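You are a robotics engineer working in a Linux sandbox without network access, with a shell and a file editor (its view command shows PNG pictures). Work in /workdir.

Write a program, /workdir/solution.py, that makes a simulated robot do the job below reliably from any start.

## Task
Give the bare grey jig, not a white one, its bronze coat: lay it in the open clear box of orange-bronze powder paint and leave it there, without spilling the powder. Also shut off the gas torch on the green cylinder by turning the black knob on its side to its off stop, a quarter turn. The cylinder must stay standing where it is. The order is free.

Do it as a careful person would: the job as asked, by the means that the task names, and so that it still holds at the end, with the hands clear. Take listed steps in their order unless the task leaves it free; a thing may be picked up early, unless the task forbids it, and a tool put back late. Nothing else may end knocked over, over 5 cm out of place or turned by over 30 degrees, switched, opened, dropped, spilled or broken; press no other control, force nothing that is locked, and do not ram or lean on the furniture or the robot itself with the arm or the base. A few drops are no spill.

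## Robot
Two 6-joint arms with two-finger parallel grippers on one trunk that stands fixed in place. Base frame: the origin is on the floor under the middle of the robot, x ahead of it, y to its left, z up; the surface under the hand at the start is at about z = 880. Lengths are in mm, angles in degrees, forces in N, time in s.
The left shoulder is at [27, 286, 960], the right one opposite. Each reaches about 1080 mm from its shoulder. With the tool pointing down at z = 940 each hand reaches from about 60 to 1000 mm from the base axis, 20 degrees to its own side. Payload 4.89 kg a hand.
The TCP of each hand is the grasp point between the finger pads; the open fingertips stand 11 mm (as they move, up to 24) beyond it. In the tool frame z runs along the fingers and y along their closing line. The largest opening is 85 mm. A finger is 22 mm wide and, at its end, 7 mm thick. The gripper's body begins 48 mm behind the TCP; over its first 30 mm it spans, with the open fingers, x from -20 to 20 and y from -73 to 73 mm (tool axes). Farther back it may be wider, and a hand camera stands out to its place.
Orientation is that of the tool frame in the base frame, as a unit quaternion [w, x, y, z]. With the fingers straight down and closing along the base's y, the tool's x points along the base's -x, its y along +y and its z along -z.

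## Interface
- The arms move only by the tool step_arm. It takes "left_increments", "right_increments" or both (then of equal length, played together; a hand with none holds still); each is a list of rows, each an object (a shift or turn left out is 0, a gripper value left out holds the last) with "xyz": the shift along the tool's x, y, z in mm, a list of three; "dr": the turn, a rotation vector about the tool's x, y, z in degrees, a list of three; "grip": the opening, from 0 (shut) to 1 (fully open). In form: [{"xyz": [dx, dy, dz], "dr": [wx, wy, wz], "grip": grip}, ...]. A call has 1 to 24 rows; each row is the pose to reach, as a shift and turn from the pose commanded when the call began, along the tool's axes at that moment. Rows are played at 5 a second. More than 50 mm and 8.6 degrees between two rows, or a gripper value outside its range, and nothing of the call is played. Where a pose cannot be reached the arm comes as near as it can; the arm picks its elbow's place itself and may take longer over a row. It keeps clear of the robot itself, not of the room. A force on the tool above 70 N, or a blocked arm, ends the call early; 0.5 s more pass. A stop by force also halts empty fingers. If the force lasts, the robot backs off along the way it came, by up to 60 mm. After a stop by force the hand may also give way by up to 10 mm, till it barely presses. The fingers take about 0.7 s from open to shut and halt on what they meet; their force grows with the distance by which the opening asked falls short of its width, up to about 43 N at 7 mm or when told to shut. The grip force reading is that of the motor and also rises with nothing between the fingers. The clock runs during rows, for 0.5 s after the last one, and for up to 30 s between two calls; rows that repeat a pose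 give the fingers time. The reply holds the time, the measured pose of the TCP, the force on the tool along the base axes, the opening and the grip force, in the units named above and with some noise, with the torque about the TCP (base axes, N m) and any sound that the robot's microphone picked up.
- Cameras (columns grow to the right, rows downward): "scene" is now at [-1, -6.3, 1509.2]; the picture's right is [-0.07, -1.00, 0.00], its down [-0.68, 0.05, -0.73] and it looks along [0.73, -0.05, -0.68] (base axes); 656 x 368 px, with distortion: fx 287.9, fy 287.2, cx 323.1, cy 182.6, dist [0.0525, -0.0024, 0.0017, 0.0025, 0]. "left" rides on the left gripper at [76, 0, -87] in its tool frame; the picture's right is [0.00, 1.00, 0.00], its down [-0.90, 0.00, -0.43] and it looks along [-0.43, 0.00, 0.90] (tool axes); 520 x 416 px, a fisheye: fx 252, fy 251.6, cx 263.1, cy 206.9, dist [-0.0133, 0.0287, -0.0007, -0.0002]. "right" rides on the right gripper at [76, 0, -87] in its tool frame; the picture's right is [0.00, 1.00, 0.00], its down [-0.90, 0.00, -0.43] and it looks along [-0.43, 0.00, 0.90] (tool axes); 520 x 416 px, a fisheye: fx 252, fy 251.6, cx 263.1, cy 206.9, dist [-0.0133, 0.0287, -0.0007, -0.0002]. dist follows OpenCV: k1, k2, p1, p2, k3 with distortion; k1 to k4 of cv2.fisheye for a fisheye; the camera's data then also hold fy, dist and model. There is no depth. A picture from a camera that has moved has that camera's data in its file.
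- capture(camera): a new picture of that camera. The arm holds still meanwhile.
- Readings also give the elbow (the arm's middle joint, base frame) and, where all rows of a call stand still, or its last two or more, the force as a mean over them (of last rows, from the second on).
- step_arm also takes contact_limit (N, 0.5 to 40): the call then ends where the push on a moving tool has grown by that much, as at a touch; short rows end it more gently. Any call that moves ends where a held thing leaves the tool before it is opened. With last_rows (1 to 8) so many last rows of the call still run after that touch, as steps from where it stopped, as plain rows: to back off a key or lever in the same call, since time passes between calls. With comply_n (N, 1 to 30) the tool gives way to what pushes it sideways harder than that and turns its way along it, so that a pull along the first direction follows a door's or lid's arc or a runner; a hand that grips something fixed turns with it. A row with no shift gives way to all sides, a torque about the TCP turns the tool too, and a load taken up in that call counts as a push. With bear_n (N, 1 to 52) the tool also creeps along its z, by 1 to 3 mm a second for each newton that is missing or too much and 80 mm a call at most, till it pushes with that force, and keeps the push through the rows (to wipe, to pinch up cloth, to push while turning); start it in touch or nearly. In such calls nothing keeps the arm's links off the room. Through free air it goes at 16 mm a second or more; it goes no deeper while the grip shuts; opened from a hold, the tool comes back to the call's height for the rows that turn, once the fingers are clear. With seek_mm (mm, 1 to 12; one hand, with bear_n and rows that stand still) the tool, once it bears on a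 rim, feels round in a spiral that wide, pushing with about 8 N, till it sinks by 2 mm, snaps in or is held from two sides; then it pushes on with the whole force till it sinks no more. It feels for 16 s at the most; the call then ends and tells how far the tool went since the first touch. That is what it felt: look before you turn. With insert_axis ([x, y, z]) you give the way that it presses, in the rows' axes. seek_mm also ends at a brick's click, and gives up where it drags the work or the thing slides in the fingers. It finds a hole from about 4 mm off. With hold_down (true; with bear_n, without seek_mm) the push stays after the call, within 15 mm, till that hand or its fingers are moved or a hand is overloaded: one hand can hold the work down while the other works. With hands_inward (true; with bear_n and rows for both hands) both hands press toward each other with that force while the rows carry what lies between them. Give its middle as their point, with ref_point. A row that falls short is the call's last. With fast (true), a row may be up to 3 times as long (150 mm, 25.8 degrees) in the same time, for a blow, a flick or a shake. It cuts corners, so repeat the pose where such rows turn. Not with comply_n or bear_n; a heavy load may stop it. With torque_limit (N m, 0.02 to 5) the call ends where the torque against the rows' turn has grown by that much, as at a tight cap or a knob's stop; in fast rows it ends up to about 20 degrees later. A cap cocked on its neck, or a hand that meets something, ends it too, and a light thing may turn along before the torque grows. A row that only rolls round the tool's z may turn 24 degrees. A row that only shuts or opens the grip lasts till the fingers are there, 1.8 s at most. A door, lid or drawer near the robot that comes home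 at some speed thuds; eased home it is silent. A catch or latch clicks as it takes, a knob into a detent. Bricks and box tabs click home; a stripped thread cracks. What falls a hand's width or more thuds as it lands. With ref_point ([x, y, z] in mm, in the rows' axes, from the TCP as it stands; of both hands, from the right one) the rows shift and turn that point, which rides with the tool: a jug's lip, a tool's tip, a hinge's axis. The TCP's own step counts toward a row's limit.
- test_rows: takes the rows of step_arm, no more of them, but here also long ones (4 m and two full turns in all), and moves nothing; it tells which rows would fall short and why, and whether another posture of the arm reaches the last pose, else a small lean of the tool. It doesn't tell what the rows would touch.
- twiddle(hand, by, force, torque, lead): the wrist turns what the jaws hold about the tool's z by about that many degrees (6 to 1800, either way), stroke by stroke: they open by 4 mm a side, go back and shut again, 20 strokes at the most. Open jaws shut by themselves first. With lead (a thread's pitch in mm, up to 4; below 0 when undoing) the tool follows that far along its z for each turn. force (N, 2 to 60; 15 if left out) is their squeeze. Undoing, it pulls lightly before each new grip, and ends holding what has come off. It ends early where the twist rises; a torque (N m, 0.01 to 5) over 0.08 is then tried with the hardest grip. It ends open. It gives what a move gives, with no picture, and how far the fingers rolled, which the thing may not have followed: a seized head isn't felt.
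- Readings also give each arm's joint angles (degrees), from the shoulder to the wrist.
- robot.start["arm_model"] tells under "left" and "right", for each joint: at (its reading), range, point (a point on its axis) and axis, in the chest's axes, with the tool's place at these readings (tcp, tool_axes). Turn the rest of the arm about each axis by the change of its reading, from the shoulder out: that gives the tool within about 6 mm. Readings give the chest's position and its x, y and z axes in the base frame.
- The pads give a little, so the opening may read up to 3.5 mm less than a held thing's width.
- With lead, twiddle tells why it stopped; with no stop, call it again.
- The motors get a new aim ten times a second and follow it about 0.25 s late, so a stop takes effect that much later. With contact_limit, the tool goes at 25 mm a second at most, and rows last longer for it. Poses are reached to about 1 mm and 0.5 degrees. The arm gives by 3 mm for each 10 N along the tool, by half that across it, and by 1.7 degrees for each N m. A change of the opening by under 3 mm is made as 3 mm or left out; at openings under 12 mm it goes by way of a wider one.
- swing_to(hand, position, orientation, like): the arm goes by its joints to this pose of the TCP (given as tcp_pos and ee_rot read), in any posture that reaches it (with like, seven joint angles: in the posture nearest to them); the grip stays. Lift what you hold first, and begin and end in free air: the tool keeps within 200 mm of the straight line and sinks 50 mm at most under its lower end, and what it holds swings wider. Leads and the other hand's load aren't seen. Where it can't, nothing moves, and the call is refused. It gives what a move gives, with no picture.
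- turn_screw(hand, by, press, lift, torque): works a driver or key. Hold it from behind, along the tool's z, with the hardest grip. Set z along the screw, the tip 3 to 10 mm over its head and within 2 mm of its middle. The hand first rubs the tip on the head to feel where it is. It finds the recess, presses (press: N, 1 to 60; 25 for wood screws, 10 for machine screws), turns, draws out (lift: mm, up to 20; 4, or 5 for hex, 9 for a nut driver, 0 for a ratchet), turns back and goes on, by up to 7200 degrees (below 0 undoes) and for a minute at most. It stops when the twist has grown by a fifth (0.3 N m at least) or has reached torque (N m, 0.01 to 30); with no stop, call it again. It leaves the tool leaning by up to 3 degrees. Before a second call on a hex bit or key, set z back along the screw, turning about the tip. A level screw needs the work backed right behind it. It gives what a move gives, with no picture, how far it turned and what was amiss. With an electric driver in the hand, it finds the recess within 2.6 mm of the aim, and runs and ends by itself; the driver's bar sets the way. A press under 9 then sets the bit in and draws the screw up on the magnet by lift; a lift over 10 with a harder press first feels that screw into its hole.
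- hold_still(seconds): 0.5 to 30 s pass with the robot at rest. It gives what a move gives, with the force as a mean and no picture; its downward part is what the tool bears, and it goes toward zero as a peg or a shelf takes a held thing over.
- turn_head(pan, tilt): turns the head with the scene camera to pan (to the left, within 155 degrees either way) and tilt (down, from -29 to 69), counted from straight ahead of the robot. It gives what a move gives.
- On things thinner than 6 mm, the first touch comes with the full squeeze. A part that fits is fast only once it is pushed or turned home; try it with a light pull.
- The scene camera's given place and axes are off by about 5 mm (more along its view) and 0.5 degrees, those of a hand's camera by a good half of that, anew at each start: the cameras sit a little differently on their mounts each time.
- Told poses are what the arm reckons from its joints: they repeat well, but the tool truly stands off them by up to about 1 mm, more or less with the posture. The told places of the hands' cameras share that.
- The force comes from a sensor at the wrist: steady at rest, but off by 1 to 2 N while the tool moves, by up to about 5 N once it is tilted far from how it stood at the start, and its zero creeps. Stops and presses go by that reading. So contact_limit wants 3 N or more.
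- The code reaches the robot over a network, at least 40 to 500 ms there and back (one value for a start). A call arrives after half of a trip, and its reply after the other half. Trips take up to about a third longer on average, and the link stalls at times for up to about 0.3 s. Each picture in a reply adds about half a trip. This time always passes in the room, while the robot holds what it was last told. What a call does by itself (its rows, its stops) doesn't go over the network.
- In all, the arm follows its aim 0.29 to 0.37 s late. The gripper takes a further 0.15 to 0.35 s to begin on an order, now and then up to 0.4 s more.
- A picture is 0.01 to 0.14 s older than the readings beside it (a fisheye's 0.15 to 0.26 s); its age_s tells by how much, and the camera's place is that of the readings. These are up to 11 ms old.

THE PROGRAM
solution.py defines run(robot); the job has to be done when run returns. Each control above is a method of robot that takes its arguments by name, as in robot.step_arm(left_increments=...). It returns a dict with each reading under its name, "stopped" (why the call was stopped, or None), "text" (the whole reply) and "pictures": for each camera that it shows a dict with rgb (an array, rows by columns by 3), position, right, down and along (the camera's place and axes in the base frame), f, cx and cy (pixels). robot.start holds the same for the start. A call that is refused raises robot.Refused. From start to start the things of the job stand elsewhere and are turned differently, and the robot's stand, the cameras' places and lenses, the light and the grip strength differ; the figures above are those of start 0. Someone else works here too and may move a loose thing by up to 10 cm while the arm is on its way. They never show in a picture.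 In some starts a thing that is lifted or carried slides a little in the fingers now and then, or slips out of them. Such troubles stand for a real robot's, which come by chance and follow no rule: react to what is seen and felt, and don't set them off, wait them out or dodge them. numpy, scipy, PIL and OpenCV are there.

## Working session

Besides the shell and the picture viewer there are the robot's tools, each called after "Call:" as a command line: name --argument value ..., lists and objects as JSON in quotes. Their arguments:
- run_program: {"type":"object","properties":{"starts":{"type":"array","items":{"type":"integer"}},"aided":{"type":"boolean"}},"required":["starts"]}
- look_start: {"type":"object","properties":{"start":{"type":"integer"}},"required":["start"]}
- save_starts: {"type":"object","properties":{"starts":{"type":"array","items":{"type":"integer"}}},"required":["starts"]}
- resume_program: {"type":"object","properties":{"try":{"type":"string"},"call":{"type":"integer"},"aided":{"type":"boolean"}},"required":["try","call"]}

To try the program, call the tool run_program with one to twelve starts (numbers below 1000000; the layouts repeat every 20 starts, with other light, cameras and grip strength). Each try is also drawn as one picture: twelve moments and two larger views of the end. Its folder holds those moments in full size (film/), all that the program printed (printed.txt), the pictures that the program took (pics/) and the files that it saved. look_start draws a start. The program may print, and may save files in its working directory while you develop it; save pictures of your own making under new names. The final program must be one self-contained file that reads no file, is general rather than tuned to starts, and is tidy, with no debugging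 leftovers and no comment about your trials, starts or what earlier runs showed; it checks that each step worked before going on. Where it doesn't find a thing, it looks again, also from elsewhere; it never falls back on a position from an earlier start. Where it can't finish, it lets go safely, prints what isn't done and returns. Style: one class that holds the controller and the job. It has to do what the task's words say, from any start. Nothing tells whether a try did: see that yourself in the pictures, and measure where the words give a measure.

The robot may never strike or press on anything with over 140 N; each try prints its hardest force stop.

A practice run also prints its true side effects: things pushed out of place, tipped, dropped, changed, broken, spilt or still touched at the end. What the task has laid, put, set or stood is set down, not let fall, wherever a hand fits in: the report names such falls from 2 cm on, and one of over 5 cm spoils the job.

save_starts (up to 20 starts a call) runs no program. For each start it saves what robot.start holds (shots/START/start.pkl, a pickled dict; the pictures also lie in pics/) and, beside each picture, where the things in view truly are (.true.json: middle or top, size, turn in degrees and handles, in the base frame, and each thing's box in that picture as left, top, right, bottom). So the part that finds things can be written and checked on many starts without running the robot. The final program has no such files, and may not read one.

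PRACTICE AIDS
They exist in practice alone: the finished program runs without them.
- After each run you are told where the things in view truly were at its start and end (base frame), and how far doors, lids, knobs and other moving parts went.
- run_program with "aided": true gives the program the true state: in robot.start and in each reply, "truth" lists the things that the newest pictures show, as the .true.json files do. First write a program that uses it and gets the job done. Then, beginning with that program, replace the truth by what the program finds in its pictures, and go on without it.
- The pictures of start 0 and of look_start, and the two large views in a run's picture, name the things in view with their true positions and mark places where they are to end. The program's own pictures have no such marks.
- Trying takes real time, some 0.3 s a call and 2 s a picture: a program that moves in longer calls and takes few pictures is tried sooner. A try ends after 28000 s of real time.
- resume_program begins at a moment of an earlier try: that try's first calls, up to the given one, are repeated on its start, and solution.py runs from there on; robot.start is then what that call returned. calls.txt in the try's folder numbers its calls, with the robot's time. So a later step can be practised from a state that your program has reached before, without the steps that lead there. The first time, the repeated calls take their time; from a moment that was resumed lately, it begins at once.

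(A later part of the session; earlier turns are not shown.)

View /workdir/pics/sc0.png

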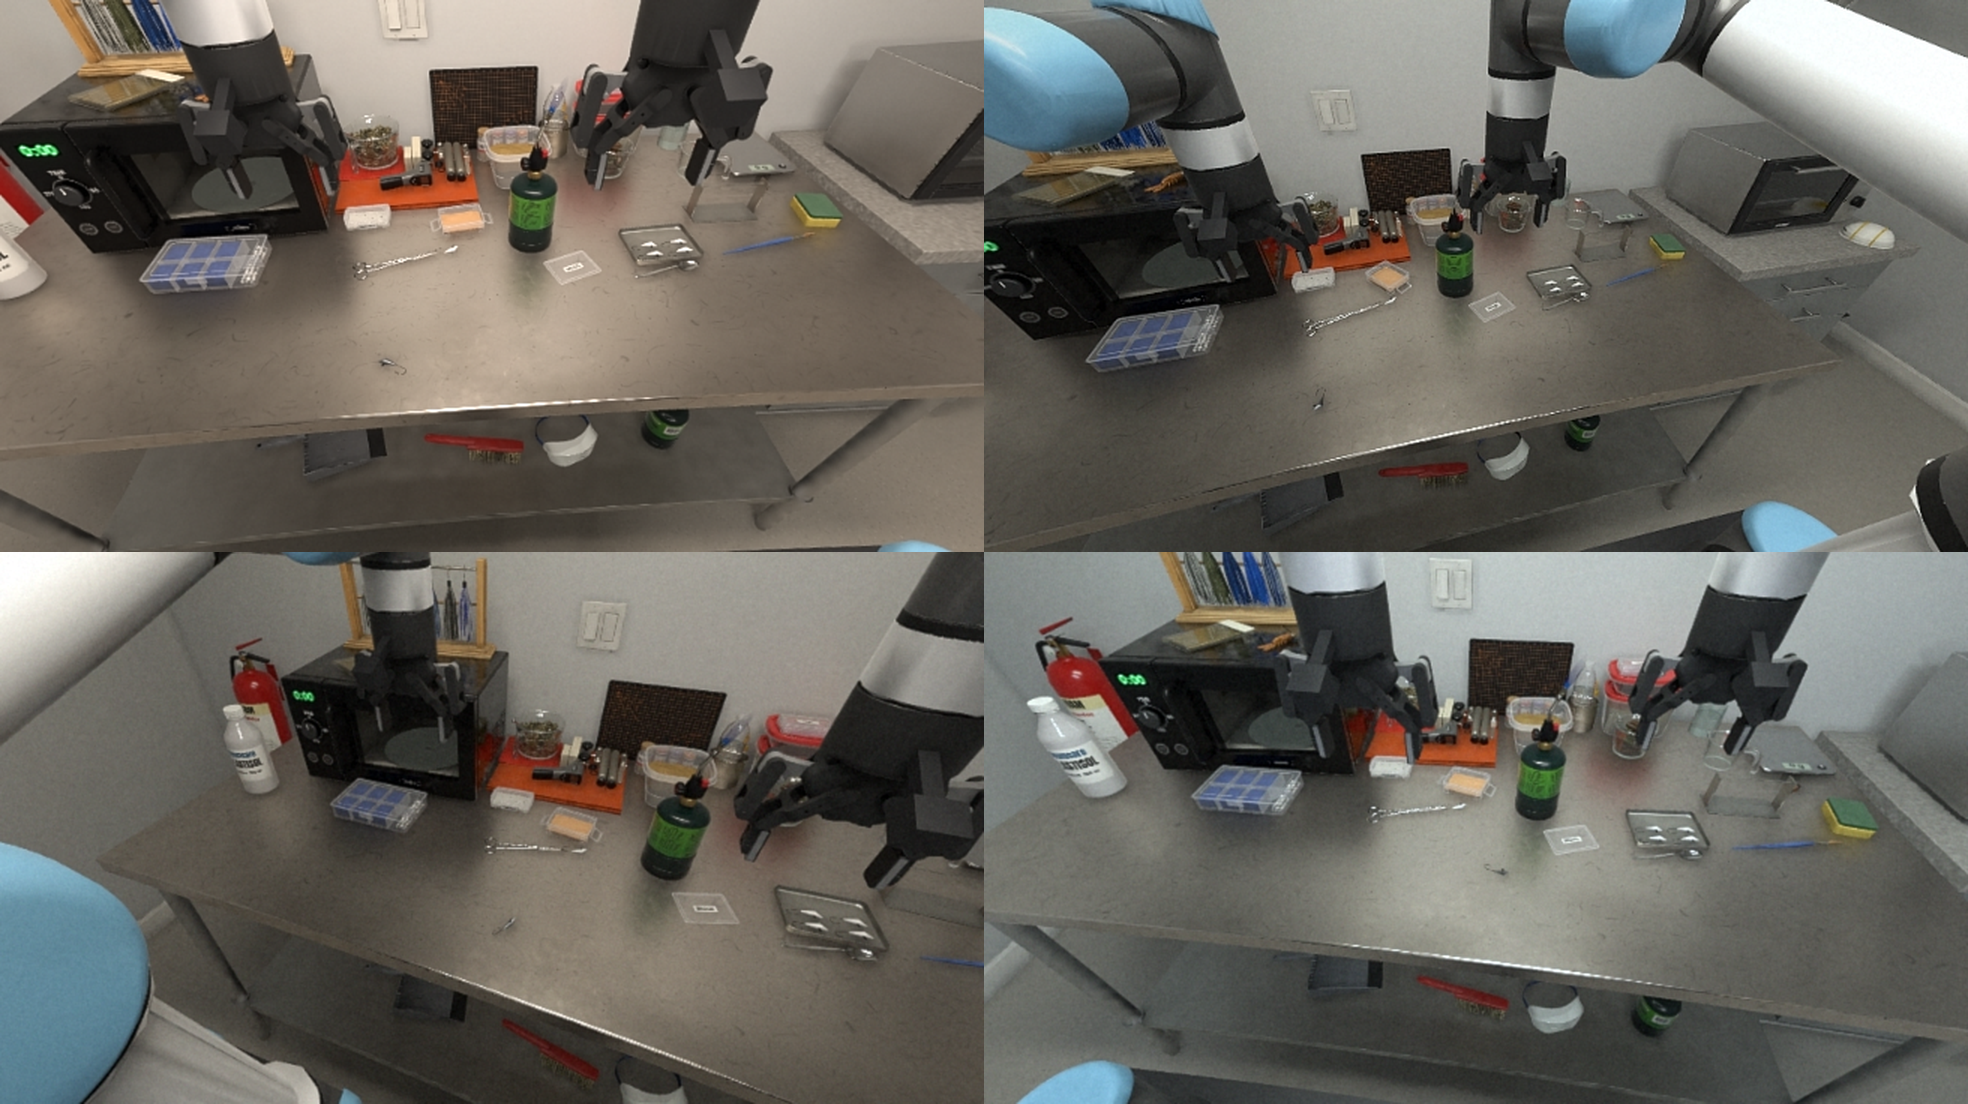

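View /workdir/pics/sc1.png

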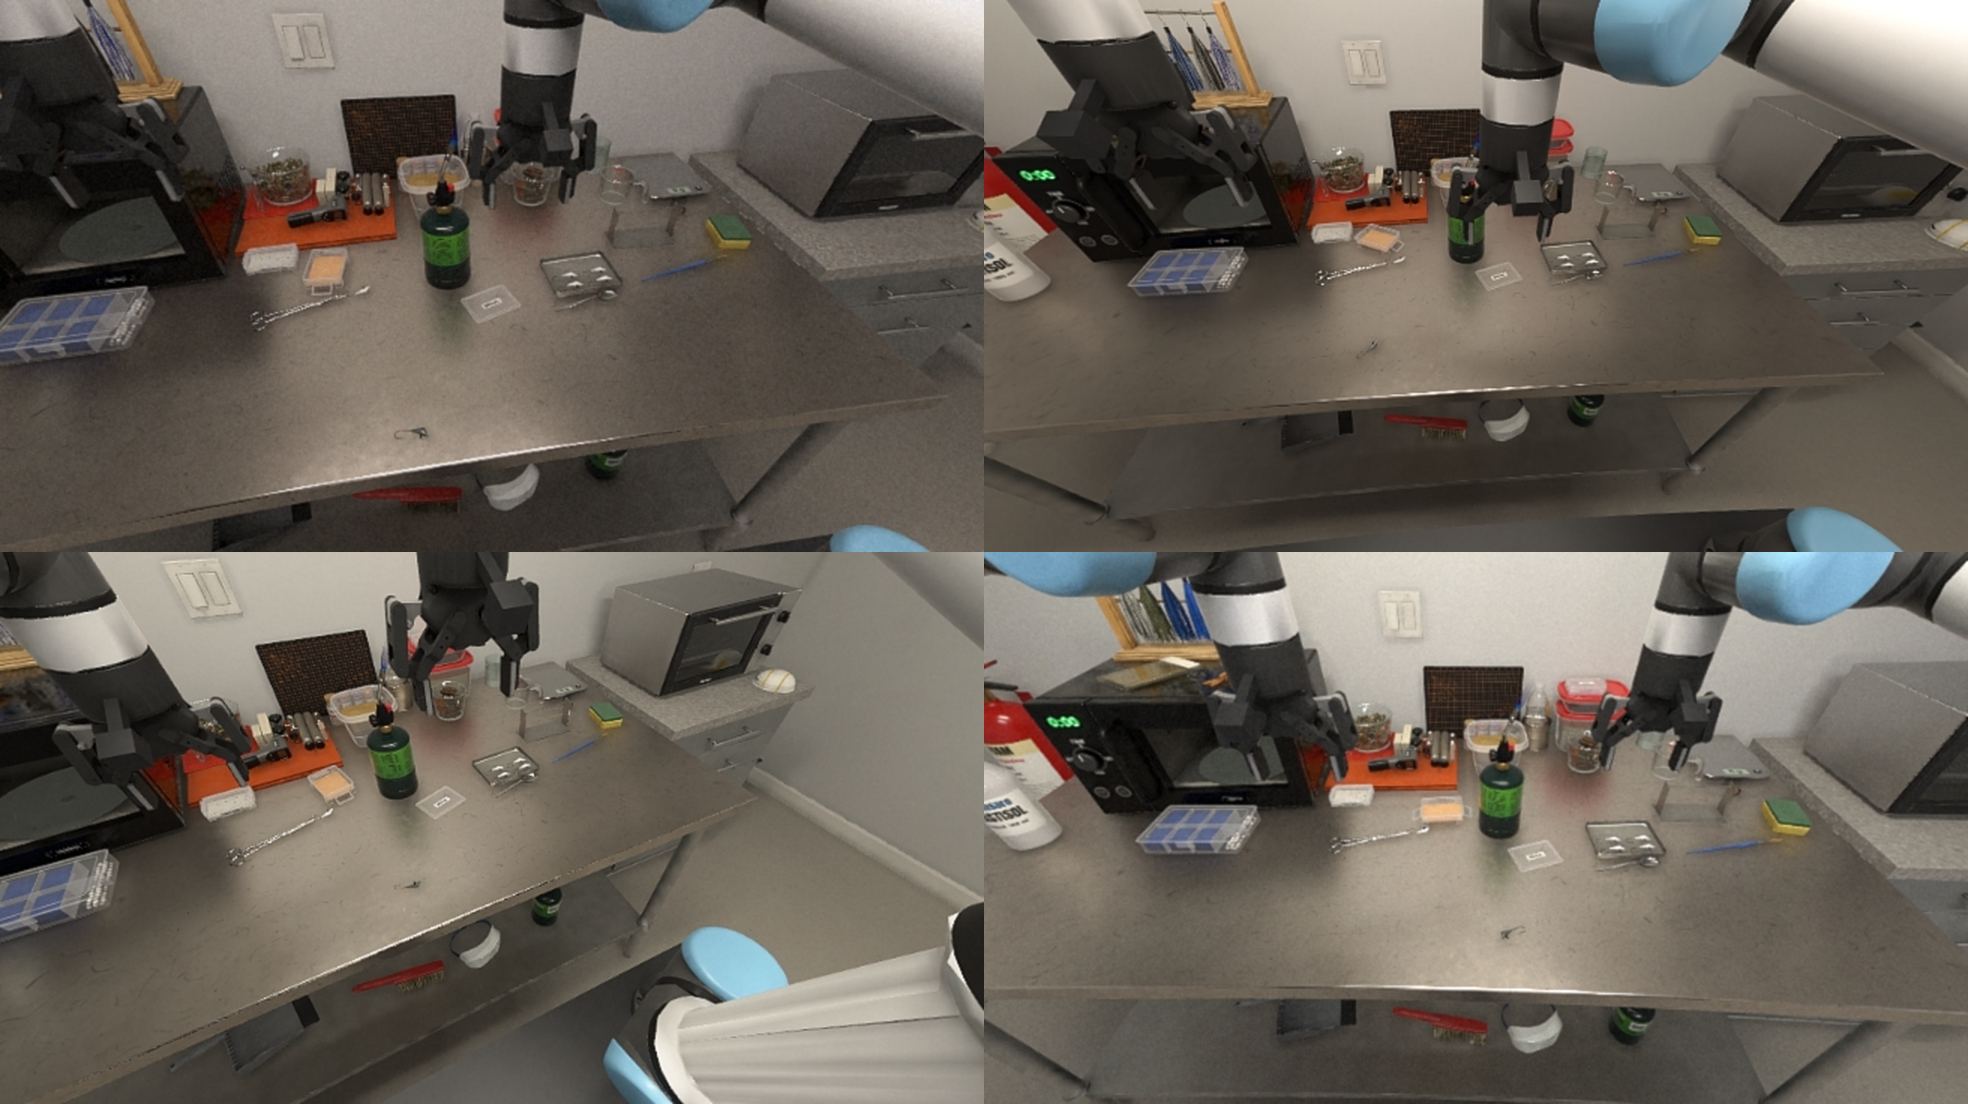

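View /workdir/pics/sc2.png

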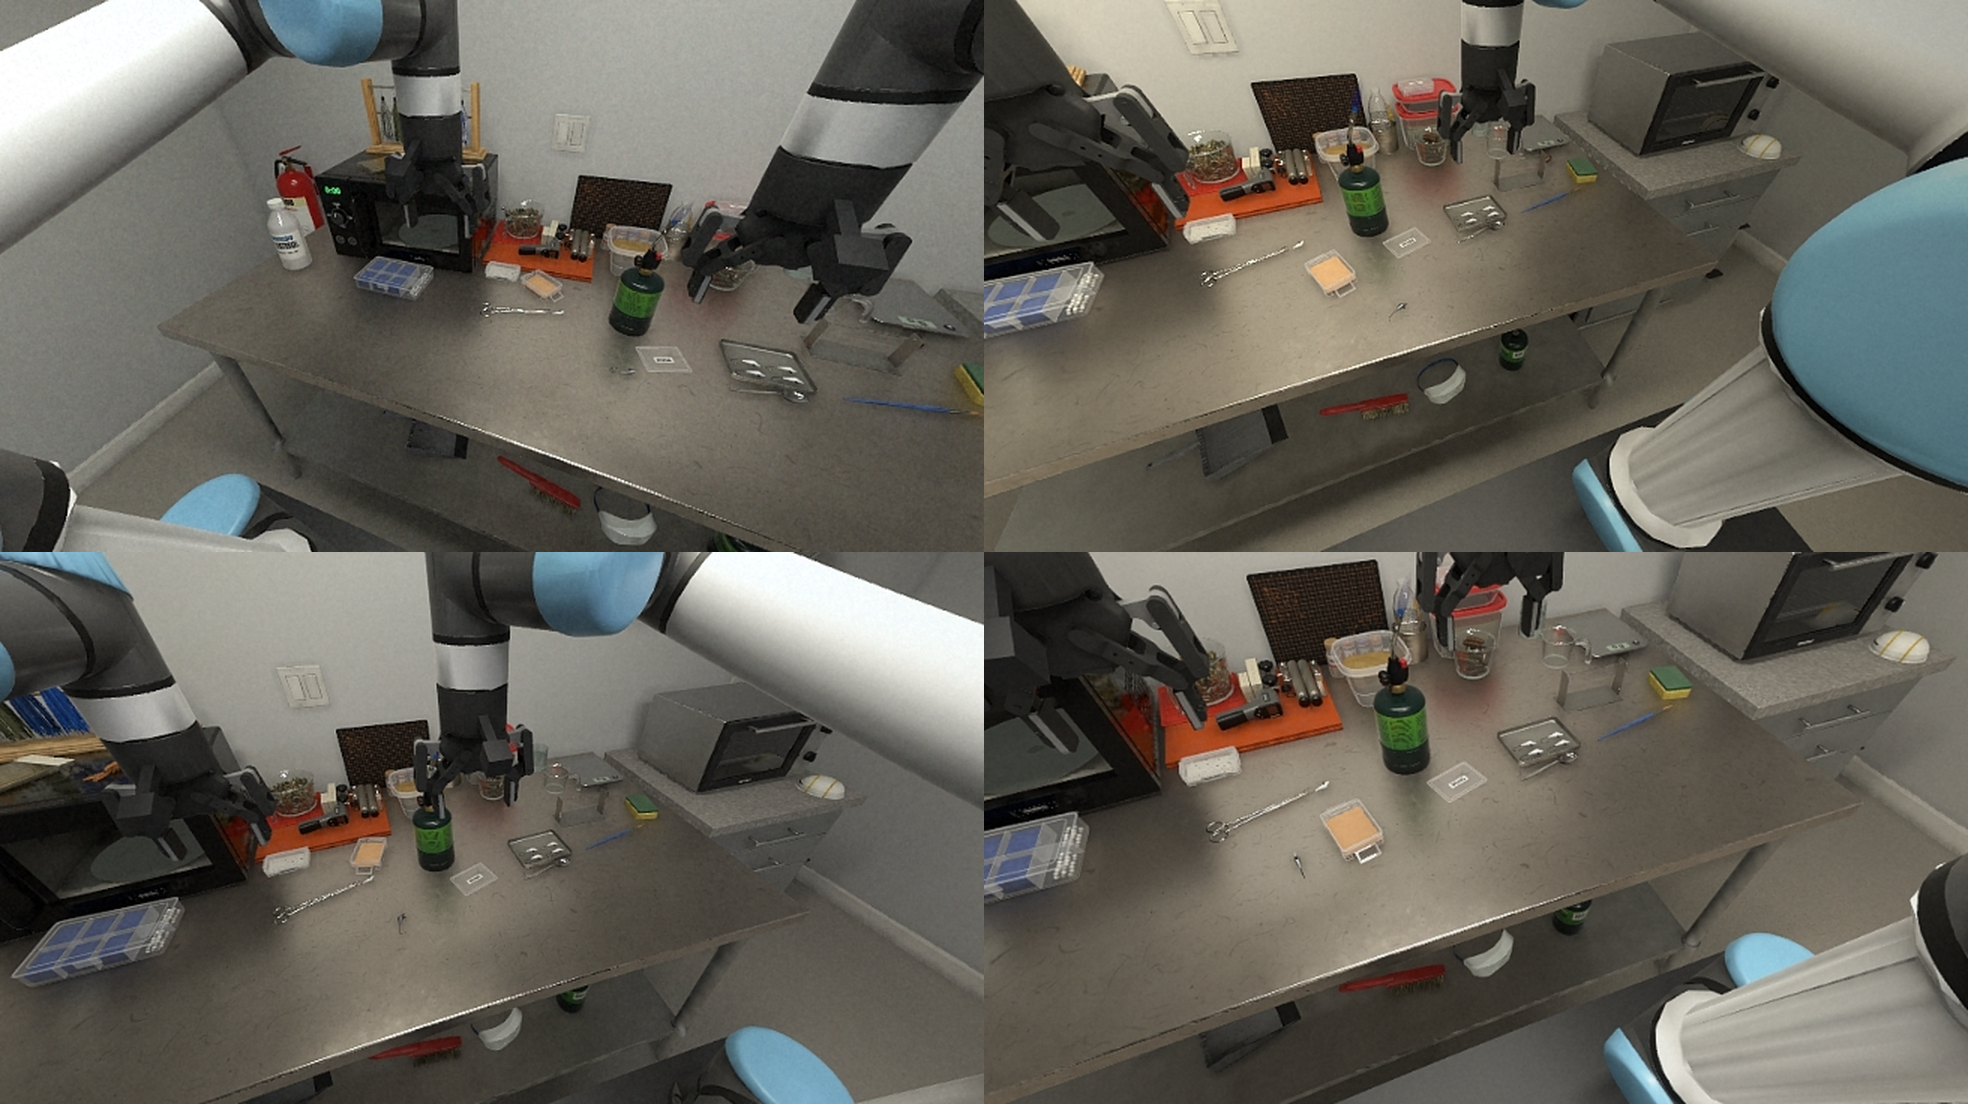

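```bash
cd /workdir; python3 -c "
import pickle,numpy as np
for s in range(20):
    d=pickle.load(open(f'shots/{s}/start.pkl','rb'))
    p=d['pictures']
    print(s,d['left_tcp_pos'],d['left_ee_rot'],d['right_tcp_pos'],d['right_ee_rot'],d['head pan, tilt'],d['chest position'],p['scene']['f'],p['left']['f'],p['scene']['rgb'].shape,p['left']['rgb'].shape)
    print('    ',d['left_joint angles'],d['right_joint angles'])
"
```

```text
0 [435.0, 189.2, 1246.1] [0.0, 0.001, 1.0, 0.001] [346.0, -175.0, 1294.7] [0.0, 0.0, 1.0, 0.002] [-4.3, 43.2] [-0.1, 0.2, 959.9] 287.9 252.0 (368, 656, 3) (416, 520, 3)
     [13.9, -7.8, 0.0, 82.0, 74.2, 90.1, 13.8] [19.6, -14.2, 0.0, 79.4, 65.2, 89.8, 19.6]
1 [447.0, 158.9, 1228.4] [0.001, 0.001, 1.0, 0.0] [440.2, -176.9, 1262.0] [0.0, 0.001, 1.0, 0.0] [-12.5, 37.8] [0.1, -0.0, 960.1] 244.8 252.0 (368, 656, 3) (416, 520, 3)
     [17.3, -4.8, 0.0, 82.0, 77.3, 90.0, 17.3] [15.3, -5.6, 0.0, 77.6, 72.0, 90.0, 15.4]
2 [468.0, 308.3, 1266.0] [0.0, 0.0, 1.0, 0.0] [360.0, -144.1, 1263.8] [0.0, 0.0, 1.0, 0.002] [20.2, 38.8] [-0.1, 0.0, 960.1] 283.0 252.0 (368, 656, 3) (416, 520, 3)
     [-3.2, -9.4, 0.0, 80.2, 70.9, 90.0, -3.2] [23.3, -11.6, 0.0, 82.3, 70.7, 89.8, 23.3]
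3 [353.3, 161.0, 1279.2] [0.0, 0.0, 1.0, 0.0] [437.9, -182.3, 1263.7] [-0.001, 0.0, 1.0, 0.0] [7.1, 43.0] [0.1, 0.1, 959.9] 275.1 252.0 (368, 656, 3) (416, 520, 3)
     [21.4, -13.0, 0.0, 81.0, 68.0, 90.0, 21.4] [14.7, -6.2, 0.0, 77.9, 71.6, 90.0, 14.7]
4 [475.0, 297.2, 1255.9] [0.001, -0.003, 1.0, -0.001] [452.1, -143.1, 1225.7] [0.0, 0.0, 1.0, 0.0] [-9.3, 40.8] [-0.2, 0.0, 960.2] 291.8 252.0 (368, 656, 3) (416, 520, 3)
     [-1.7, -8.5, 0.0, 81.1, 72.6, 89.9, -1.4] [19.0, -3.0, 0.0, 80.7, 77.8, 90.0, 19.1]
5 [389.2, 271.5, 1289.0] [0.0, 0.0, 1.0, 0.0] [378.9, -83.2, 1226.8] [-0.001, 0.0, 1.0, 0.0] [-4.2, 43.0] [-0.1, -0.0, 960.0] 238.1 252.0 (368, 656, 3) (416, 520, 3)
     [2.5, -16.5, 0.0, 81.9, 65.3, 90.0, 2.5] [29.7, -5.2, 0.0, 82.5, 77.3, 90.0, 29.7]
6 [457.9, 123.1, 1210.8] [0.0, -0.001, 1.0, 0.0] [343.9, -181.0, 1313.5] [-0.001, 0.0, 1.0, 0.001] [-24.8, 45.8] [0.1, 0.0, 960.1] 254.1 252.0 (368, 656, 3) (416, 520, 3)
     [21.0, -1.1, 0.0, 81.1, 80.0, 90.0, 21.1] [18.9, -13.7, 0.0, 75.9, 62.2, 89.9, 18.9]
7 [424.5, 211.8, 1244.8] [0.0, 0.0, 1.0, 0.0] [513.1, -227.0, 1212.1] [0.001, 0.0, 1.0, 0.0] [1.2, 39.9] [-0.0, -0.1, 959.8] 271.1 252.0 (368, 656, 3) (416, 520, 3)
     [11.1, -10.7, 0.0, 84.5, 73.8, 90.0, 11.1] [7.3, -1.6, 0.0, 81.5, 80.0, 90.0, 7.3]
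8 [407.7, 242.1, 1287.9] [-0.001, 0.0, 1.0, 0.0] [363.8, -135.1, 1284.8] [-0.001, 0.0, 1.0, 0.0] [19.7, 35.3] [-0.1, 0.1, 959.9] 228.6 252.0 (368, 656, 3) (416, 520, 3)
     [7.0, -12.6, 0.0, 79.3, 66.6, 90.0, 7.0] [24.4, -9.3, 0.0, 77.2, 67.9, 90.0, 24.4]
9 [351.9, 164.0, 1297.2] [0.0, 0.0, 1.0, 0.0] [503.5, -245.3, 1214.6] [0.0, 0.0, 1.0, 0.0] [-20.3, 46.1] [0.1, -0.1, 960.0] 243.7 252.0 (368, 656, 3) (416, 520, 3)
     [21.1, -12.5, 0.0, 77.7, 65.2, 90.0, 21.0] [5.2, -3.8, 0.0, 83.1, 79.3, 90.0, 5.1]
10 [432.2, 194.9, 1235.7] [0.0, 0.0, 1.0, 0.0] [367.5, -124.4, 1273.3] [0.0, 0.0, 1.0, 0.0] [-17.2, 35.9] [0.1, 0.1, 959.9] 233.2 252.0 (368, 656, 3) (416, 520, 3)
     [13.2, -8.9, 0.0, 84.5, 75.6, 90.0, 13.2] [25.6, -8.5, 0.0, 78.3, 69.8, 90.0, 25.6]
11 [367.1, 126.1, 1278.0] [0.0, 0.0, 1.0, 0.0] [425.3, -208.8, 1275.5] [0.001, 0.0, 1.0, 0.001] [-20.6, 49.3] [0.1, -0.1, 960.1] 300.8 252.0 (368, 656, 3) (416, 520, 3)
     [25.4, -8.5, 0.0, 77.7, 69.1, 90.0, 25.4] [11.5, -9.1, 0.0, 78.5, 69.5, 89.9, 11.5]
12 [343.7, 179.3, 1292.6] [0.0, 0.001, 1.0, 0.0] [365.2, -130.1, 1298.3] [-0.001, -0.001, 1.0, 0.0] [20.0, 33.4] [0.1, -0.0, 960.0] 220.1 252.0 (368, 656, 3) (416, 520, 3)
     [19.2, -14.9, 0.0, 80.2, 65.3, 90.0, 19.1] [24.9, -7.9, 0.0, 73.9, 65.9, 89.9, 24.9]
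13 [352.8, 161.3, 1311.6] [-0.001, 0.0, 1.0, 0.0] [360.4, -143.3, 1290.8] [-0.001, 0.0, 1.0, 0.002] [5.6, 42.8] [-0.0, -0.1, 960.0] 244.6 252.0 (368, 656, 3) (416, 520, 3)
     [21.4, -11.1, 0.0, 74.3, 63.1, 90.0, 21.5] [23.4, -10.2, 0.0, 77.0, 66.8, 89.8, 23.4]
14 [420.6, 219.2, 1283.1] [0.0, 0.0, 1.0, 0.0] [374.2, -103.1, 1235.5] [0.0, 0.0, 1.0, 0.0] [-1.3, 38.9] [0.2, -0.2, 960.1] 289.3 252.0 (368, 656, 3) (416, 520, 3)
     [10.1, -9.9, 0.0, 78.0, 68.1, 90.0, 10.1] [27.8, -7.4, 0.0, 83.2, 75.8, 90.0, 27.8]
15 [332.0, 201.2, 1309.2] [0.0, 0.0, 1.0, 0.0] [377.7, -89.4, 1266.4] [0.0, 0.0, 1.0, 0.0] [3.8, 40.3] [-0.1, -0.1, 959.9] 226.2 252.0 (368, 656, 3) (416, 520, 3)
     [16.3, -16.9, 0.0, 78.8, 61.9, 90.0, 16.3] [29.1, -4.5, 0.0, 75.9, 71.4, 90.0, 29.1]
16 [466.3, 311.3, 1236.7] [0.0, 0.0, 1.0, 0.0] [376.4, -94.4, 1227.7] [0.0, 0.0, 1.0, 0.0] [2.5, 32.6] [-0.1, 0.0, 960.1] 232.0 252.0 (368, 656, 3) (416, 520, 3)
     [-3.6, -10.8, 0.0, 85.9, 75.0, 90.0, -3.6] [28.7, -6.5, 0.0, 83.6, 77.1, 90.0, 28.7]
17 [427.1, 206.0, 1239.5] [0.0, 0.001, 1.0, 0.0] [371.5, -111.4, 1306.5] [0.0, 0.0, 1.0, 0.0] [-7.0, 34.7] [0.1, -0.0, 960.1] 227.8 252.0 (368, 656, 3) (416, 520, 3)
     [11.8, -10.2, 0.0, 84.9, 74.7, 90.0, 11.8] [26.9, -5.2, 0.0, 70.3, 65.1, 90.0, 26.9]
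18 [434.6, 189.6, 1269.3] [0.0, 0.0, 1.0, 0.0] [446.0, -161.3, 1246.7] [0.0, 0.0, 1.0, 0.001] [6.0, 39.4] [0.1, -0.0, 959.8] 274.6 252.0 (368, 656, 3) (416, 520, 3)
     [13.8, -6.9, 0.0, 77.7, 70.7, 90.0, 13.8] [17.1, -4.5, 0.0, 78.9, 74.5, 90.0, 17.1]
19 [362.5, 138.9, 1265.3] [0.001, -0.001, 1.0, 0.001] [361.5, -140.6, 1303.0] [0.0, 0.0, 1.0, 0.002] [13.2, 49.4] [-0.2, 0.1, 960.0] 244.8 252.0 (368, 656, 3) (416, 520, 3)
     [24.0, -10.7, 0.0, 81.4, 70.7, 90.1, 24.1] [23.7, -9.1, 0.0, 74.2, 65.1, 89.8, 23.6]
```

```bash
cd /workdir; mkdir -p dev; cat > dev/base.py <<'E'
import pickle, os
import numpy as np
from scipy.spatial.transform import Rotation as Rot

DOWN = np.array([[-1., 0, 0], [0, 1, 0], [0, 0, -1]])
def rz(a): return Rot.from_euler('z', a, degrees=True).as_matrix()
def down(yaw=0., pitch=0.):
    return rz(yaw) @ Rot.from_euler('y', -pitch, degrees=True).as_matrix() @ DOWN
def frame(z, xhint):
    z = np.array(z, float); z /= np.linalg.norm(z)
    x = np.array(xhint, float); x -= z * (x @ z); x /= np.linalg.norm(x)
    return np.column_stack([x, np.cross(z, x), z])

class Base:
    def __init__(s, robot):
        s.robot = robot; s.r = dict(robot.start); s.n = 0; s.truth = {}; s.log = []
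        s.take(robot.start)
    def take(s, r):
        s.r.update(r)
        for t in r.get('truth', []) if isinstance(r.get('truth', []), list) else r['truth'].get('things', []):
            s.truth[t['name']] = t
        return r
    def pose(s, h):
        w, x, y, z = s.r[h + '_ee_rot']
        return np.array(s.r[h + '_tcp_pos'], float), Rot.from_quat([x, y, z, w]).as_matrix()
    def move(s, h, p, R=None, grip=None, step=45., turn=8., **kw):
        for _ in range(6):
            p0, R0 = s.pose(h)
            R1 = R0 if R is None else R
            d = R0.T @ (np.array(p, float) - p0)
            w = Rot.from_matrix(R0.T @ R1).as_rotvec(degrees=True)
            n = max(1, int(np.ceil(max(np.linalg.norm(d) / step, np.linalg.norm(w) / turn))))
            rows = [{'xyz': (d * i / n).tolist(), 'dr': (w * i / n).tolist()} for i in range(1, min(n, 24) + 1)]
            if grip is not None:
                for r in rows: r['grip'] = grip
            r = s.take(s.robot.step_arm(**{h + '_increments': rows}, **kw))
            if n <= 24 or r['stopped']: break
        if r['stopped']: print('STOP', r['stopped'])
        return r
    def grip(s, h, g, n=1):
        return s.take(s.robot.step_arm(**{h + '_increments': [{'grip': g}] * n}))
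    def snap(s, c, tag=''):
        r = s.take(s.robot.capture(camera=c))
        pic = r['pictures'][c]
        s.log.append(dict(tag=tag, cam=c, pic=pic, truth=r.get('truth'), r={k: v for k, v in s.r.items() if k not in ('pictures', 'truth', 'arm_model')}))
        return pic
    def save(s, name='log.pkl'):
        pickle.dump(s.log, open(name, 'wb'))
E
cat > dev/e1.py <<'E'
def run(robot):
    b = Base(robot)
    print(os.getcwd(), [a for a in dir(robot) if not a.startswith('_')])
    print(robot.start['truth'])
    J = np.array(b.truth['bare jig']['centre']); B = np.array(b.truth['bronze powder box']['centre'])
    K = np.array(b.truth['gas valve knob']['centre']); ax = np.array(b.truth['gas valve knob']['axis']); ax /= np.linalg.norm(ax)
    r = b.move('right', [350, -400, 1250])
    print(r['text']); print({k: type(v) for k, v in r.items()}); print(r['pictures'].keys())
    for z in (1050, 960, 915):
        r = b.move('left', [J[0], J[1], z], down())
        p = b.snap('left', 'jig'); print(r['left_tcp_pos'], p['position'], p['age_s'], b.r['t'])
    r = b.move('left', [J[0], J[1], 915], down(60)); b.snap('left', 'jig')
    b.move('left', [J[0], J[1], 1050], down())
    b.move('left', [B[0] - 60, B[1] + 30, 1050], down(-90)); b.snap('left', 'box')
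    b.move('left', [B[0], B[1] + 10, 980], down(-90), grip=0.4); b.snap('left', 'box')
    b.move('left', [B[0], B[1] + 10, 945], down(-90)); b.snap('left', 'box'); b.snap('scene')
    b.move('left', [B[0], B[1] + 10, 1050], down(-90), grip=1)
    r = b.move('left', [600, 100, 1200], down(-60))
    print(r['text'])
    Rk = frame(-ax, [0, 0, 1])
    try:
        q = Rot.from_matrix(Rk).as_quat()
        r = b.take(robot.swing_to(hand='left', position=[560, 50, 1200], orientation=[q[3], q[0], q[1], q[2]], like=[15, 10, 0, 80, 170, 170, 0]))
        print(r['text'])
    except robot.Refused as e:
        print('refused', e)
    b.snap('left', 'k'); b.snap('scene')
    b.save()
E
cat dev/base.py dev/e1.py > solution.py
cat > dev/kin.py <<'E'
import numpy as np, pickle
from scipy.spatial.transform import Rotation as Rot
from scipy.optimize import least_squares
M = pickle.load(open('/workdir/shots/0/start.pkl','rb'))['arm_model']
def fk(h, q):
    m = M[h]; R = np.eye(3); t = np.zeros(3); pts = []
    for i in range(7):
        p = np.array(m['point'][i]); a = np.array(m['axis'][i])
        pts.append(R @ p + t + [0,0,960])
        if np.linalg.norm(a) < .5: continue
        Ri = Rot.from_rotvec(a/np.linalg.norm(a) * np.radians(q[i] - m['at'][i])).as_matrix()
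        t = R @ (p - Ri @ p) + t; R = R @ Ri
    return R @ np.array(m['tcp']) + t + [0,0,960], R @ np.array(m['tool_axes']).T, pts
def ik(h, p, R, q0):
    rg = np.array(M[h]['range']); idx = [0,1,3,4,5,6]
    def f(x):
        q = np.zeros(7); q[idx] = x
        a, b, _ = fk(h, q)
        return np.r_[a - p, Rot.from_matrix(b.T @ R).as_rotvec(degrees=True) * 3]
    r = least_squares(f, np.clip(np.array(q0, float)[idx], rg[idx,0]+.1, rg[idx,1]-.1), bounds=(rg[idx,0], rg[idx,1]))
    q = np.zeros(7); q[idx] = r.x
    return q, np.abs(r.fun).max()
E
cd dev; python3 -c "
from kin import *; from base import *
np.set_printoptions(precision=0,suppress=True)
rng=np.random.default_rng(0)
ax=np.array([-.26,.97,0]); Rk=frame(-ax,[0,0,1])
seen=[]
for i in range(60):
    q0=[rng.uniform(*r) for r in M['left']['range']]
    q,e=ik('left',np.array([761,-132,1076.]),Rk,q0)
    if e<.5 and not any(abs(q-s).max()<2 for s in seen): seen.append(q); print(q,np.array(fk('left',q)[2])[3:].round().tolist())
"
```

```text
[ 16.  48.   0.  52.  10. -31.   0.] [[361.0, 328.0, 1246.0], [733.0, 224.0, 1176.0], [698.0, 102.0, 1176.0], [724.0, 5.0, 1076.0]]
```

```bash
cd /workdir; cat > dev/cam.py <<'E'
import numpy as np, cv2, pickle, json, glob
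def KD(p):
    return np.array([[p['f'],0,p['cx']],[0,p['fy'],p['cy']],[0,0,1.]]), np.array(p['dist'],float)
def axes(p): return np.array([p['right'],p['down'],p['along']],float)
def project(p, X):
    c=(np.asarray(X,float).reshape(-1,3)-p['position'])@axes(p).T
    K,D=KD(p)
    if p['model']=='fisheye':
        r=np.hypot(c[:,0],c[:,1])+1e-9; th=np.arctan2(r,c[:,2]); t2=th*th
        s=th*(1+t2*(D[0]+t2*(D[1]+t2*(D[2]+t2*D[3]))))/r
        return np.c_[c[:,0]*s*K[0,0]+K[0,2],c[:,1]*s*K[1,1]+K[1,2]]
    return cv2.projectPoints(c,np.zeros(3),np.zeros(3),K,D)[0].reshape(-1,2)
def rays(p, uv):
    uv=np.asarray(uv,float).reshape(-1,1,2); K,D=KD(p)
    n=(cv2.fisheye.undistortPoints(uv,K,D) if p['model']=='fisheye' else cv2.undistortPoints(uv,K,D)).reshape(-1,2)
    d=np.c_[n,np.ones(len(n))]@axes(p)
    return d/np.linalg.norm(d,axis=1,keepdims=True)
def onplane(p,uv,z):
    d=rays(p,uv); return p['position']+d*((z-p['position'][2])/d[:,2])[:,None]
def start(s): return pickle.load(open(f'/workdir/shots/{s}/start.pkl','rb'))
def truth(s):
    th={}
    for f in glob.glob(f'/workdir/shots/{s}/pics/*.true.json'):
        for t in json.load(open(f))['things']: th[t['name']]=t
    return th
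def ortho(p,x0,x1,y0,y1,z,res):
    xs=np.arange(x1,x0,-res); ys=np.arange(y1,y0,-res)
    X,Y=np.meshgrid(xs,ys,indexing='ij')
    uv=project(p,np.c_[X.ravel(),Y.ravel(),np.full(X.size,z)]).astype(np.float32).reshape(*X.shape,2)
    return cv2.remap(p['rgb'],uv[...,0],uv[...,1],cv2.INTER_CUBIC)
E
cd dev; python3 -c "
from cam import *
from PIL import Image
p=start(2)['pictures']['scene']
print(onplane(p,[[476/1.5,(800-552)/1.5],[298/1.5,(770-552)/1.5]],885))
b=onplane(p,[[476/1.5,(800-552)/1.5]],885)[0]
for z in (1100,1140,1160,1180): print(z,project(p,[b[0],b[1],z])*1.5+[0,552])
o=ortho(p,200,1300,-900,900,880,1.2)
for x in range(200,1300,100): cv2.line(o,(0,int((1300-x)/1.2)),(20,int((1300-x)/1.2)),(255,255,0)); cv2.putText(o,str(x),(22,int((1300-x)/1.2)),0,.4,(255,255,0))
for y in range(-800,900,100): cv2.putText(o,'|'+str(y),(int((900-y)/1.2),900),0,.4,(255,255,0))
Image.fromarray(o).save('../pics/o.png')
"
```

```text
[[824.4004768  358.08077996 885.        ]
 [787.59959909 879.90947415 885.        ]]
1100 [[474.78925931 721.81056575]]
1140 [[474.53385055 704.65434847]]
1160 [[474.40137282 695.70309271]]
1180 [[474.26553034 686.4868685 ]]
```

View /workdir/pics/o.png

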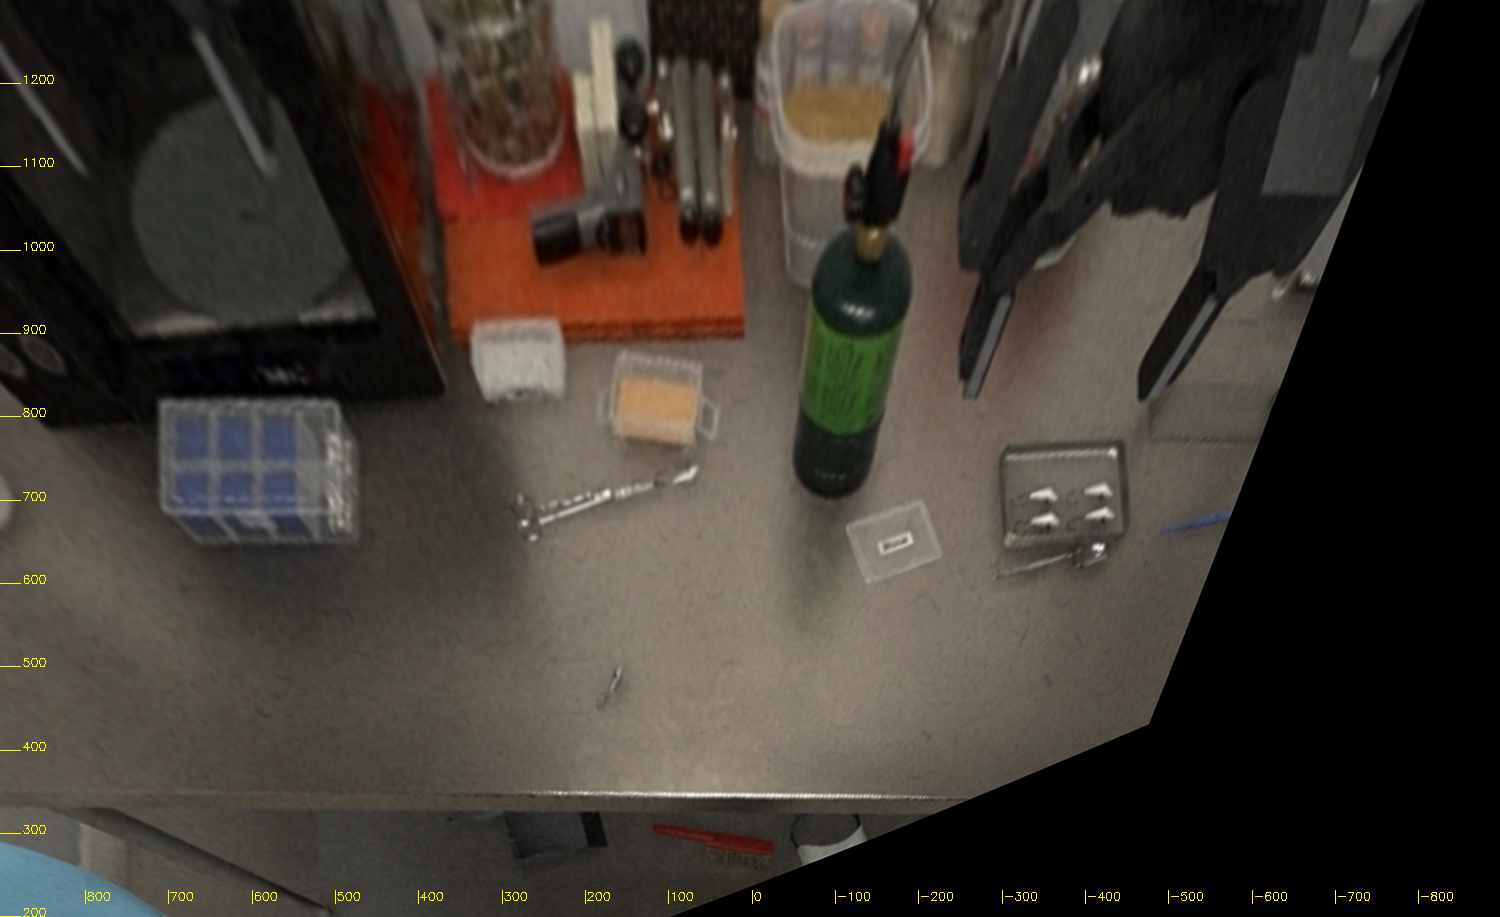

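```bash
cd /workdir; python3 - <<'E'
s=open('dev/e1.py').read()
i=s.index("    try:")
s=s[:i]+'''    q = Rot.from_matrix(Rk).as_quat()
    r = b.take(robot.swing_to(hand='left', position=(K + ax * 130 + [-60, 0, 100]).tolist(), orientation=[q[3], q[0], q[1], q[2]], like=[15, 35, 0, 60, 10, -31, 0]))
    print(r['text'])
    b.snap('left', 'k'); b.snap('scene')
    for d, up in ((120, 0), (60, 0), (30, 0), (60, -60)):
        r = b.move('left', K + ax * d + [0, 0, up], Rk); print(r['left_joint angles'], r['left_tcp_pos'], r['left_ft_force'])
        b.snap('left', 'k')
    b.move('left', K + ax * 50, Rk)
    for a in (45, 90):
        r = b.move('left', K + ax * 50, Rk @ rz(a)); print(r['left_joint angles'], r['left_tcp_pos'], r['left_ft_force'])
        b.snap('left', 'k'); b.snap('scene')
    b.save()
'''
open('dev/e1.py','w').write(s)
E
cat dev/base.py dev/e1.py > solution.py
```

```text
(no output)
```

Call:
run_program --starts '[0]' --aided true

```text
start 0: the program ran to its end; ended at 39 s after 37 calls; force stops 0; side effects: none; picture: runs/002_start0/film.png
truly, at the start (base frame, mm): bare jig middle [439.0, 129.0, 883.0], turned 63.0 degrees; bronze powder box middle [833.0, 0.0, 896.0], turned -81.0 degrees; gas valve knob middle [761.0, -132.0, 1076.0], turned to 90.0 degrees (shut 0.0, open 180.0); locking forceps middle [694.0, 142.0, 886.0], turned -76.0 degrees
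truly, at the end (base frame, mm): bare jig middle [439.0, 129.0, 883.0], turned 63.0 degrees; bronze powder box middle [833.0, 0.0, 896.0], turned -81.0 degrees; gas valve knob middle [761.0, -132.0, 1076.0], turned to 90.0 degrees (shut 0.0, open 180.0); gas torch middle [769.0, -162.0, 1109.0], turned -75.0 degrees; igniter button middle [762.0, -169.0, 1096.0], slid to -0.0 (shut 0.0, open 5.0); propane cylinder middle [767.0, -154.0, 963.0], turned -75.0 degrees; powder box latch middle [843.0, -65.0, 891.0], turned to 115.0 degrees (shut 0.0, open 115.0); jig middle [732.0, 36.0, 889.0], turned -76.0 degrees; bronze powder box lid middle [665.0, -230.0, 881.0], turned -70.0 degrees; locking forceps middle [694.0, 142.0, 886.0], turned -76.0 degrees; forceps ring handle middle [706.0, 164.0, 885.0], turned to 0.0 degrees (shut 0.0, open 24.0); sand tub middle [1033.0, -151.0, 936.0], turned -85.0 degrees; injector plunger middle [1056.0, -3.0, 906.0], slid to -0.0 (shut 0.0, open 125.0); pearl white powder box lid middle [866.0, 223.0, 903.0], turned -86.0 degrees; pearl white powder box middle [866.0, 223.0, 890.0], turned -86.0 degrees; jig middle [713.0, -398.0, 887.0], turned -89.0 degrees
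truly, parts that move: gas valve knob turns from 0 (shut) to 180 (open) degrees: 90 at the start, 90 to 90 on the way, 90 at the end; forceps ring handle turns from 0 (shut) to 24 (open) degrees: 0 at the start, 0 to 0 on the way, 0 at the end; igniter button slides from 0 (shut) to 5 (open) mm: -0 at the start, -0 to -0 on the way, -0 at the end; powder box latch turns from 0 (shut) to 115 (open) degrees: 115 at the start, 115 to 115 on the way, 115 at the end; powder box latch turns from 0 (shut) to 115 (open) degrees: -0 at the start, -0 to -0 on the way, -0 at the end; powder box latch turns from 0 (shut) to 115 (open) degrees: 115 at the start, 115 to 115 on the way, 115 at the end; injector plunger slides from 0 (shut) to 125 (open) mm: -0 at the start, -0 to -0 on the way, -0 at the end; powder box latch turns from 0 (shut) to 115 (open) degrees: 115 at the start, 115 to 115 on the way, 115 at the end
'>, 'right_joint angles': <class 'list'>, 'right_elbow': <class 'list'>, "right joints allow a turn about the tool's z of": <class 'list'>, 'chest position': <class 'list'>, 'chest axes': <class 'list'>, 'head pan, tilt': <class 'list'>, 'truth': <class 'list'>, 'pictures': <class 'dict'>}
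dict_keys([])
[438.4, 128.9, 1049.8] [ 362.1  128.9 1135.9] 0.215 3.7
[439.1, 128.8, 959.8] [ 362.7  128.8 1046.6] 0.209 5.1
[439.3, 128.8, 915.5] [ 362.8  128.7 1001.9] 0.215 6.3
t: 23.1
left_tcp_pos: [600.3, 99.9, 1199.3]
left_ee_rot: [-0.001, 0.5, 0.866, -0.001]
left_ft_force: [-1.1, -0.8, 0.2]
left_ft_torque: [0.09, -0.14, -0.01]
left_gripper_width: 84.8
left_gripper_force: 0.1
left_joint angles: [18.3, 17.7, 0.0, 61.0, 78.6, 89.8, -41.8]
left_elbow: [181.0, 373.1, 1365.0]
right_tcp_pos: [349.9, -400.4, 1250.3]
right_ee_rot: [0.001, 0.0, 1.0, 0.001]
right_ft_force: [-0.1, 0.4, -0.2]
right_ft_torque: [-0.06, -0.02, 0.0]
right_gripper_width: 85.3
right_gripper_force: 0.0
right_joint angles: [-23.7, -28.3, 0.0, 94.5, 66.2, 89.8, -23.7]
right_elbow: [-121.0, -333.1, 1334.0]
left joints allow a turn about the tool's z of: [130.0, -210.0]
chest position: [-0.1, 0.2, 959.9]
chest axes: [[1.0, 0.0, 0.0], [0.0, 1.0, 0.0], [0.0, 0.0, 1.0]]
head pan, tilt: [-4.3, 43.2]
t: 27.1
left_tcp_pos: [667.2, -6.9, 1175.8]
left_ee_rot: [0.432, 0.56, -0.43, 0.561]
left_ft_force: [-4.7, 1.6, 0.7]
left_ft_torque: [0.11, -0.04, 0.45]
left_gripper_width: 84.8
left_gripper_force: 0.1
left_joint angles: [6.1, 24.5, 0.0, 76.0, 10.9, -21.0, 0.4]
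left_elbow: [234.1, 394.1, 1347.0]
right_tcp_pos: [350.0, -400.4, 1250.3]
right_ee_rot: [0.001, 0.0, 1.0, 0.001]
right_ft_force: [-0.2, 0.6, -0.5]
right_ft_torque: [-0.09, -0.04, 0.0]
right_gripper_width: 85.3
right_gripper_force: 0.1
right_joint angles: [-23.7, -28.3, 0.0, 94.5, 66.2, 89.8, -23.7]
right_elbow: [-121.0, -333.1, 1334.0]
chest position: [-0.0, 0.2, 959.9]
chest axes: [[1.0, 0.0, -0.0001], [0.0, 1.0, 0.0], [0.0001, 0.0, 1.0]]
head pan, tilt: [-4.3, 43.2]
[6.3, 36.8, 0.0, 71.5, 17.5, -21.3, -0.9] [729.7, -15.5, 1076.3] [-4.8, 1.2, 0.6]
[11.2, 41.7, 0.0, 63.3, 15.2, -26.3, 0.2] [745.9, -74.0, 1075.8] [-4.9, 2.5, 0.5]
[13.5, 44.5, 0.0, 58.4, 12.9, -28.6, 0.1] [752.6, -103.1, 1076.2] [-4.8, 1.8, 1.1]
[11.2, 44.5, 0.0, 67.6, 22.4, -26.2, 0.3] [745.7, -73.5, 1016.2] [-4.9, 1.0, 1.0]
[12.0, 42.7, 0.0, 61.4, 13.9, -26.7, -45.5] [747.3, -84.1, 1076.3] [-4.6, 0.6, 1.0]
[11.9, 42.7, 0.0, 61.6, 14.3, -26.8, -89.7] [748.0, -83.3, 1075.6] [-4.6, 1.2, 0.4]
```

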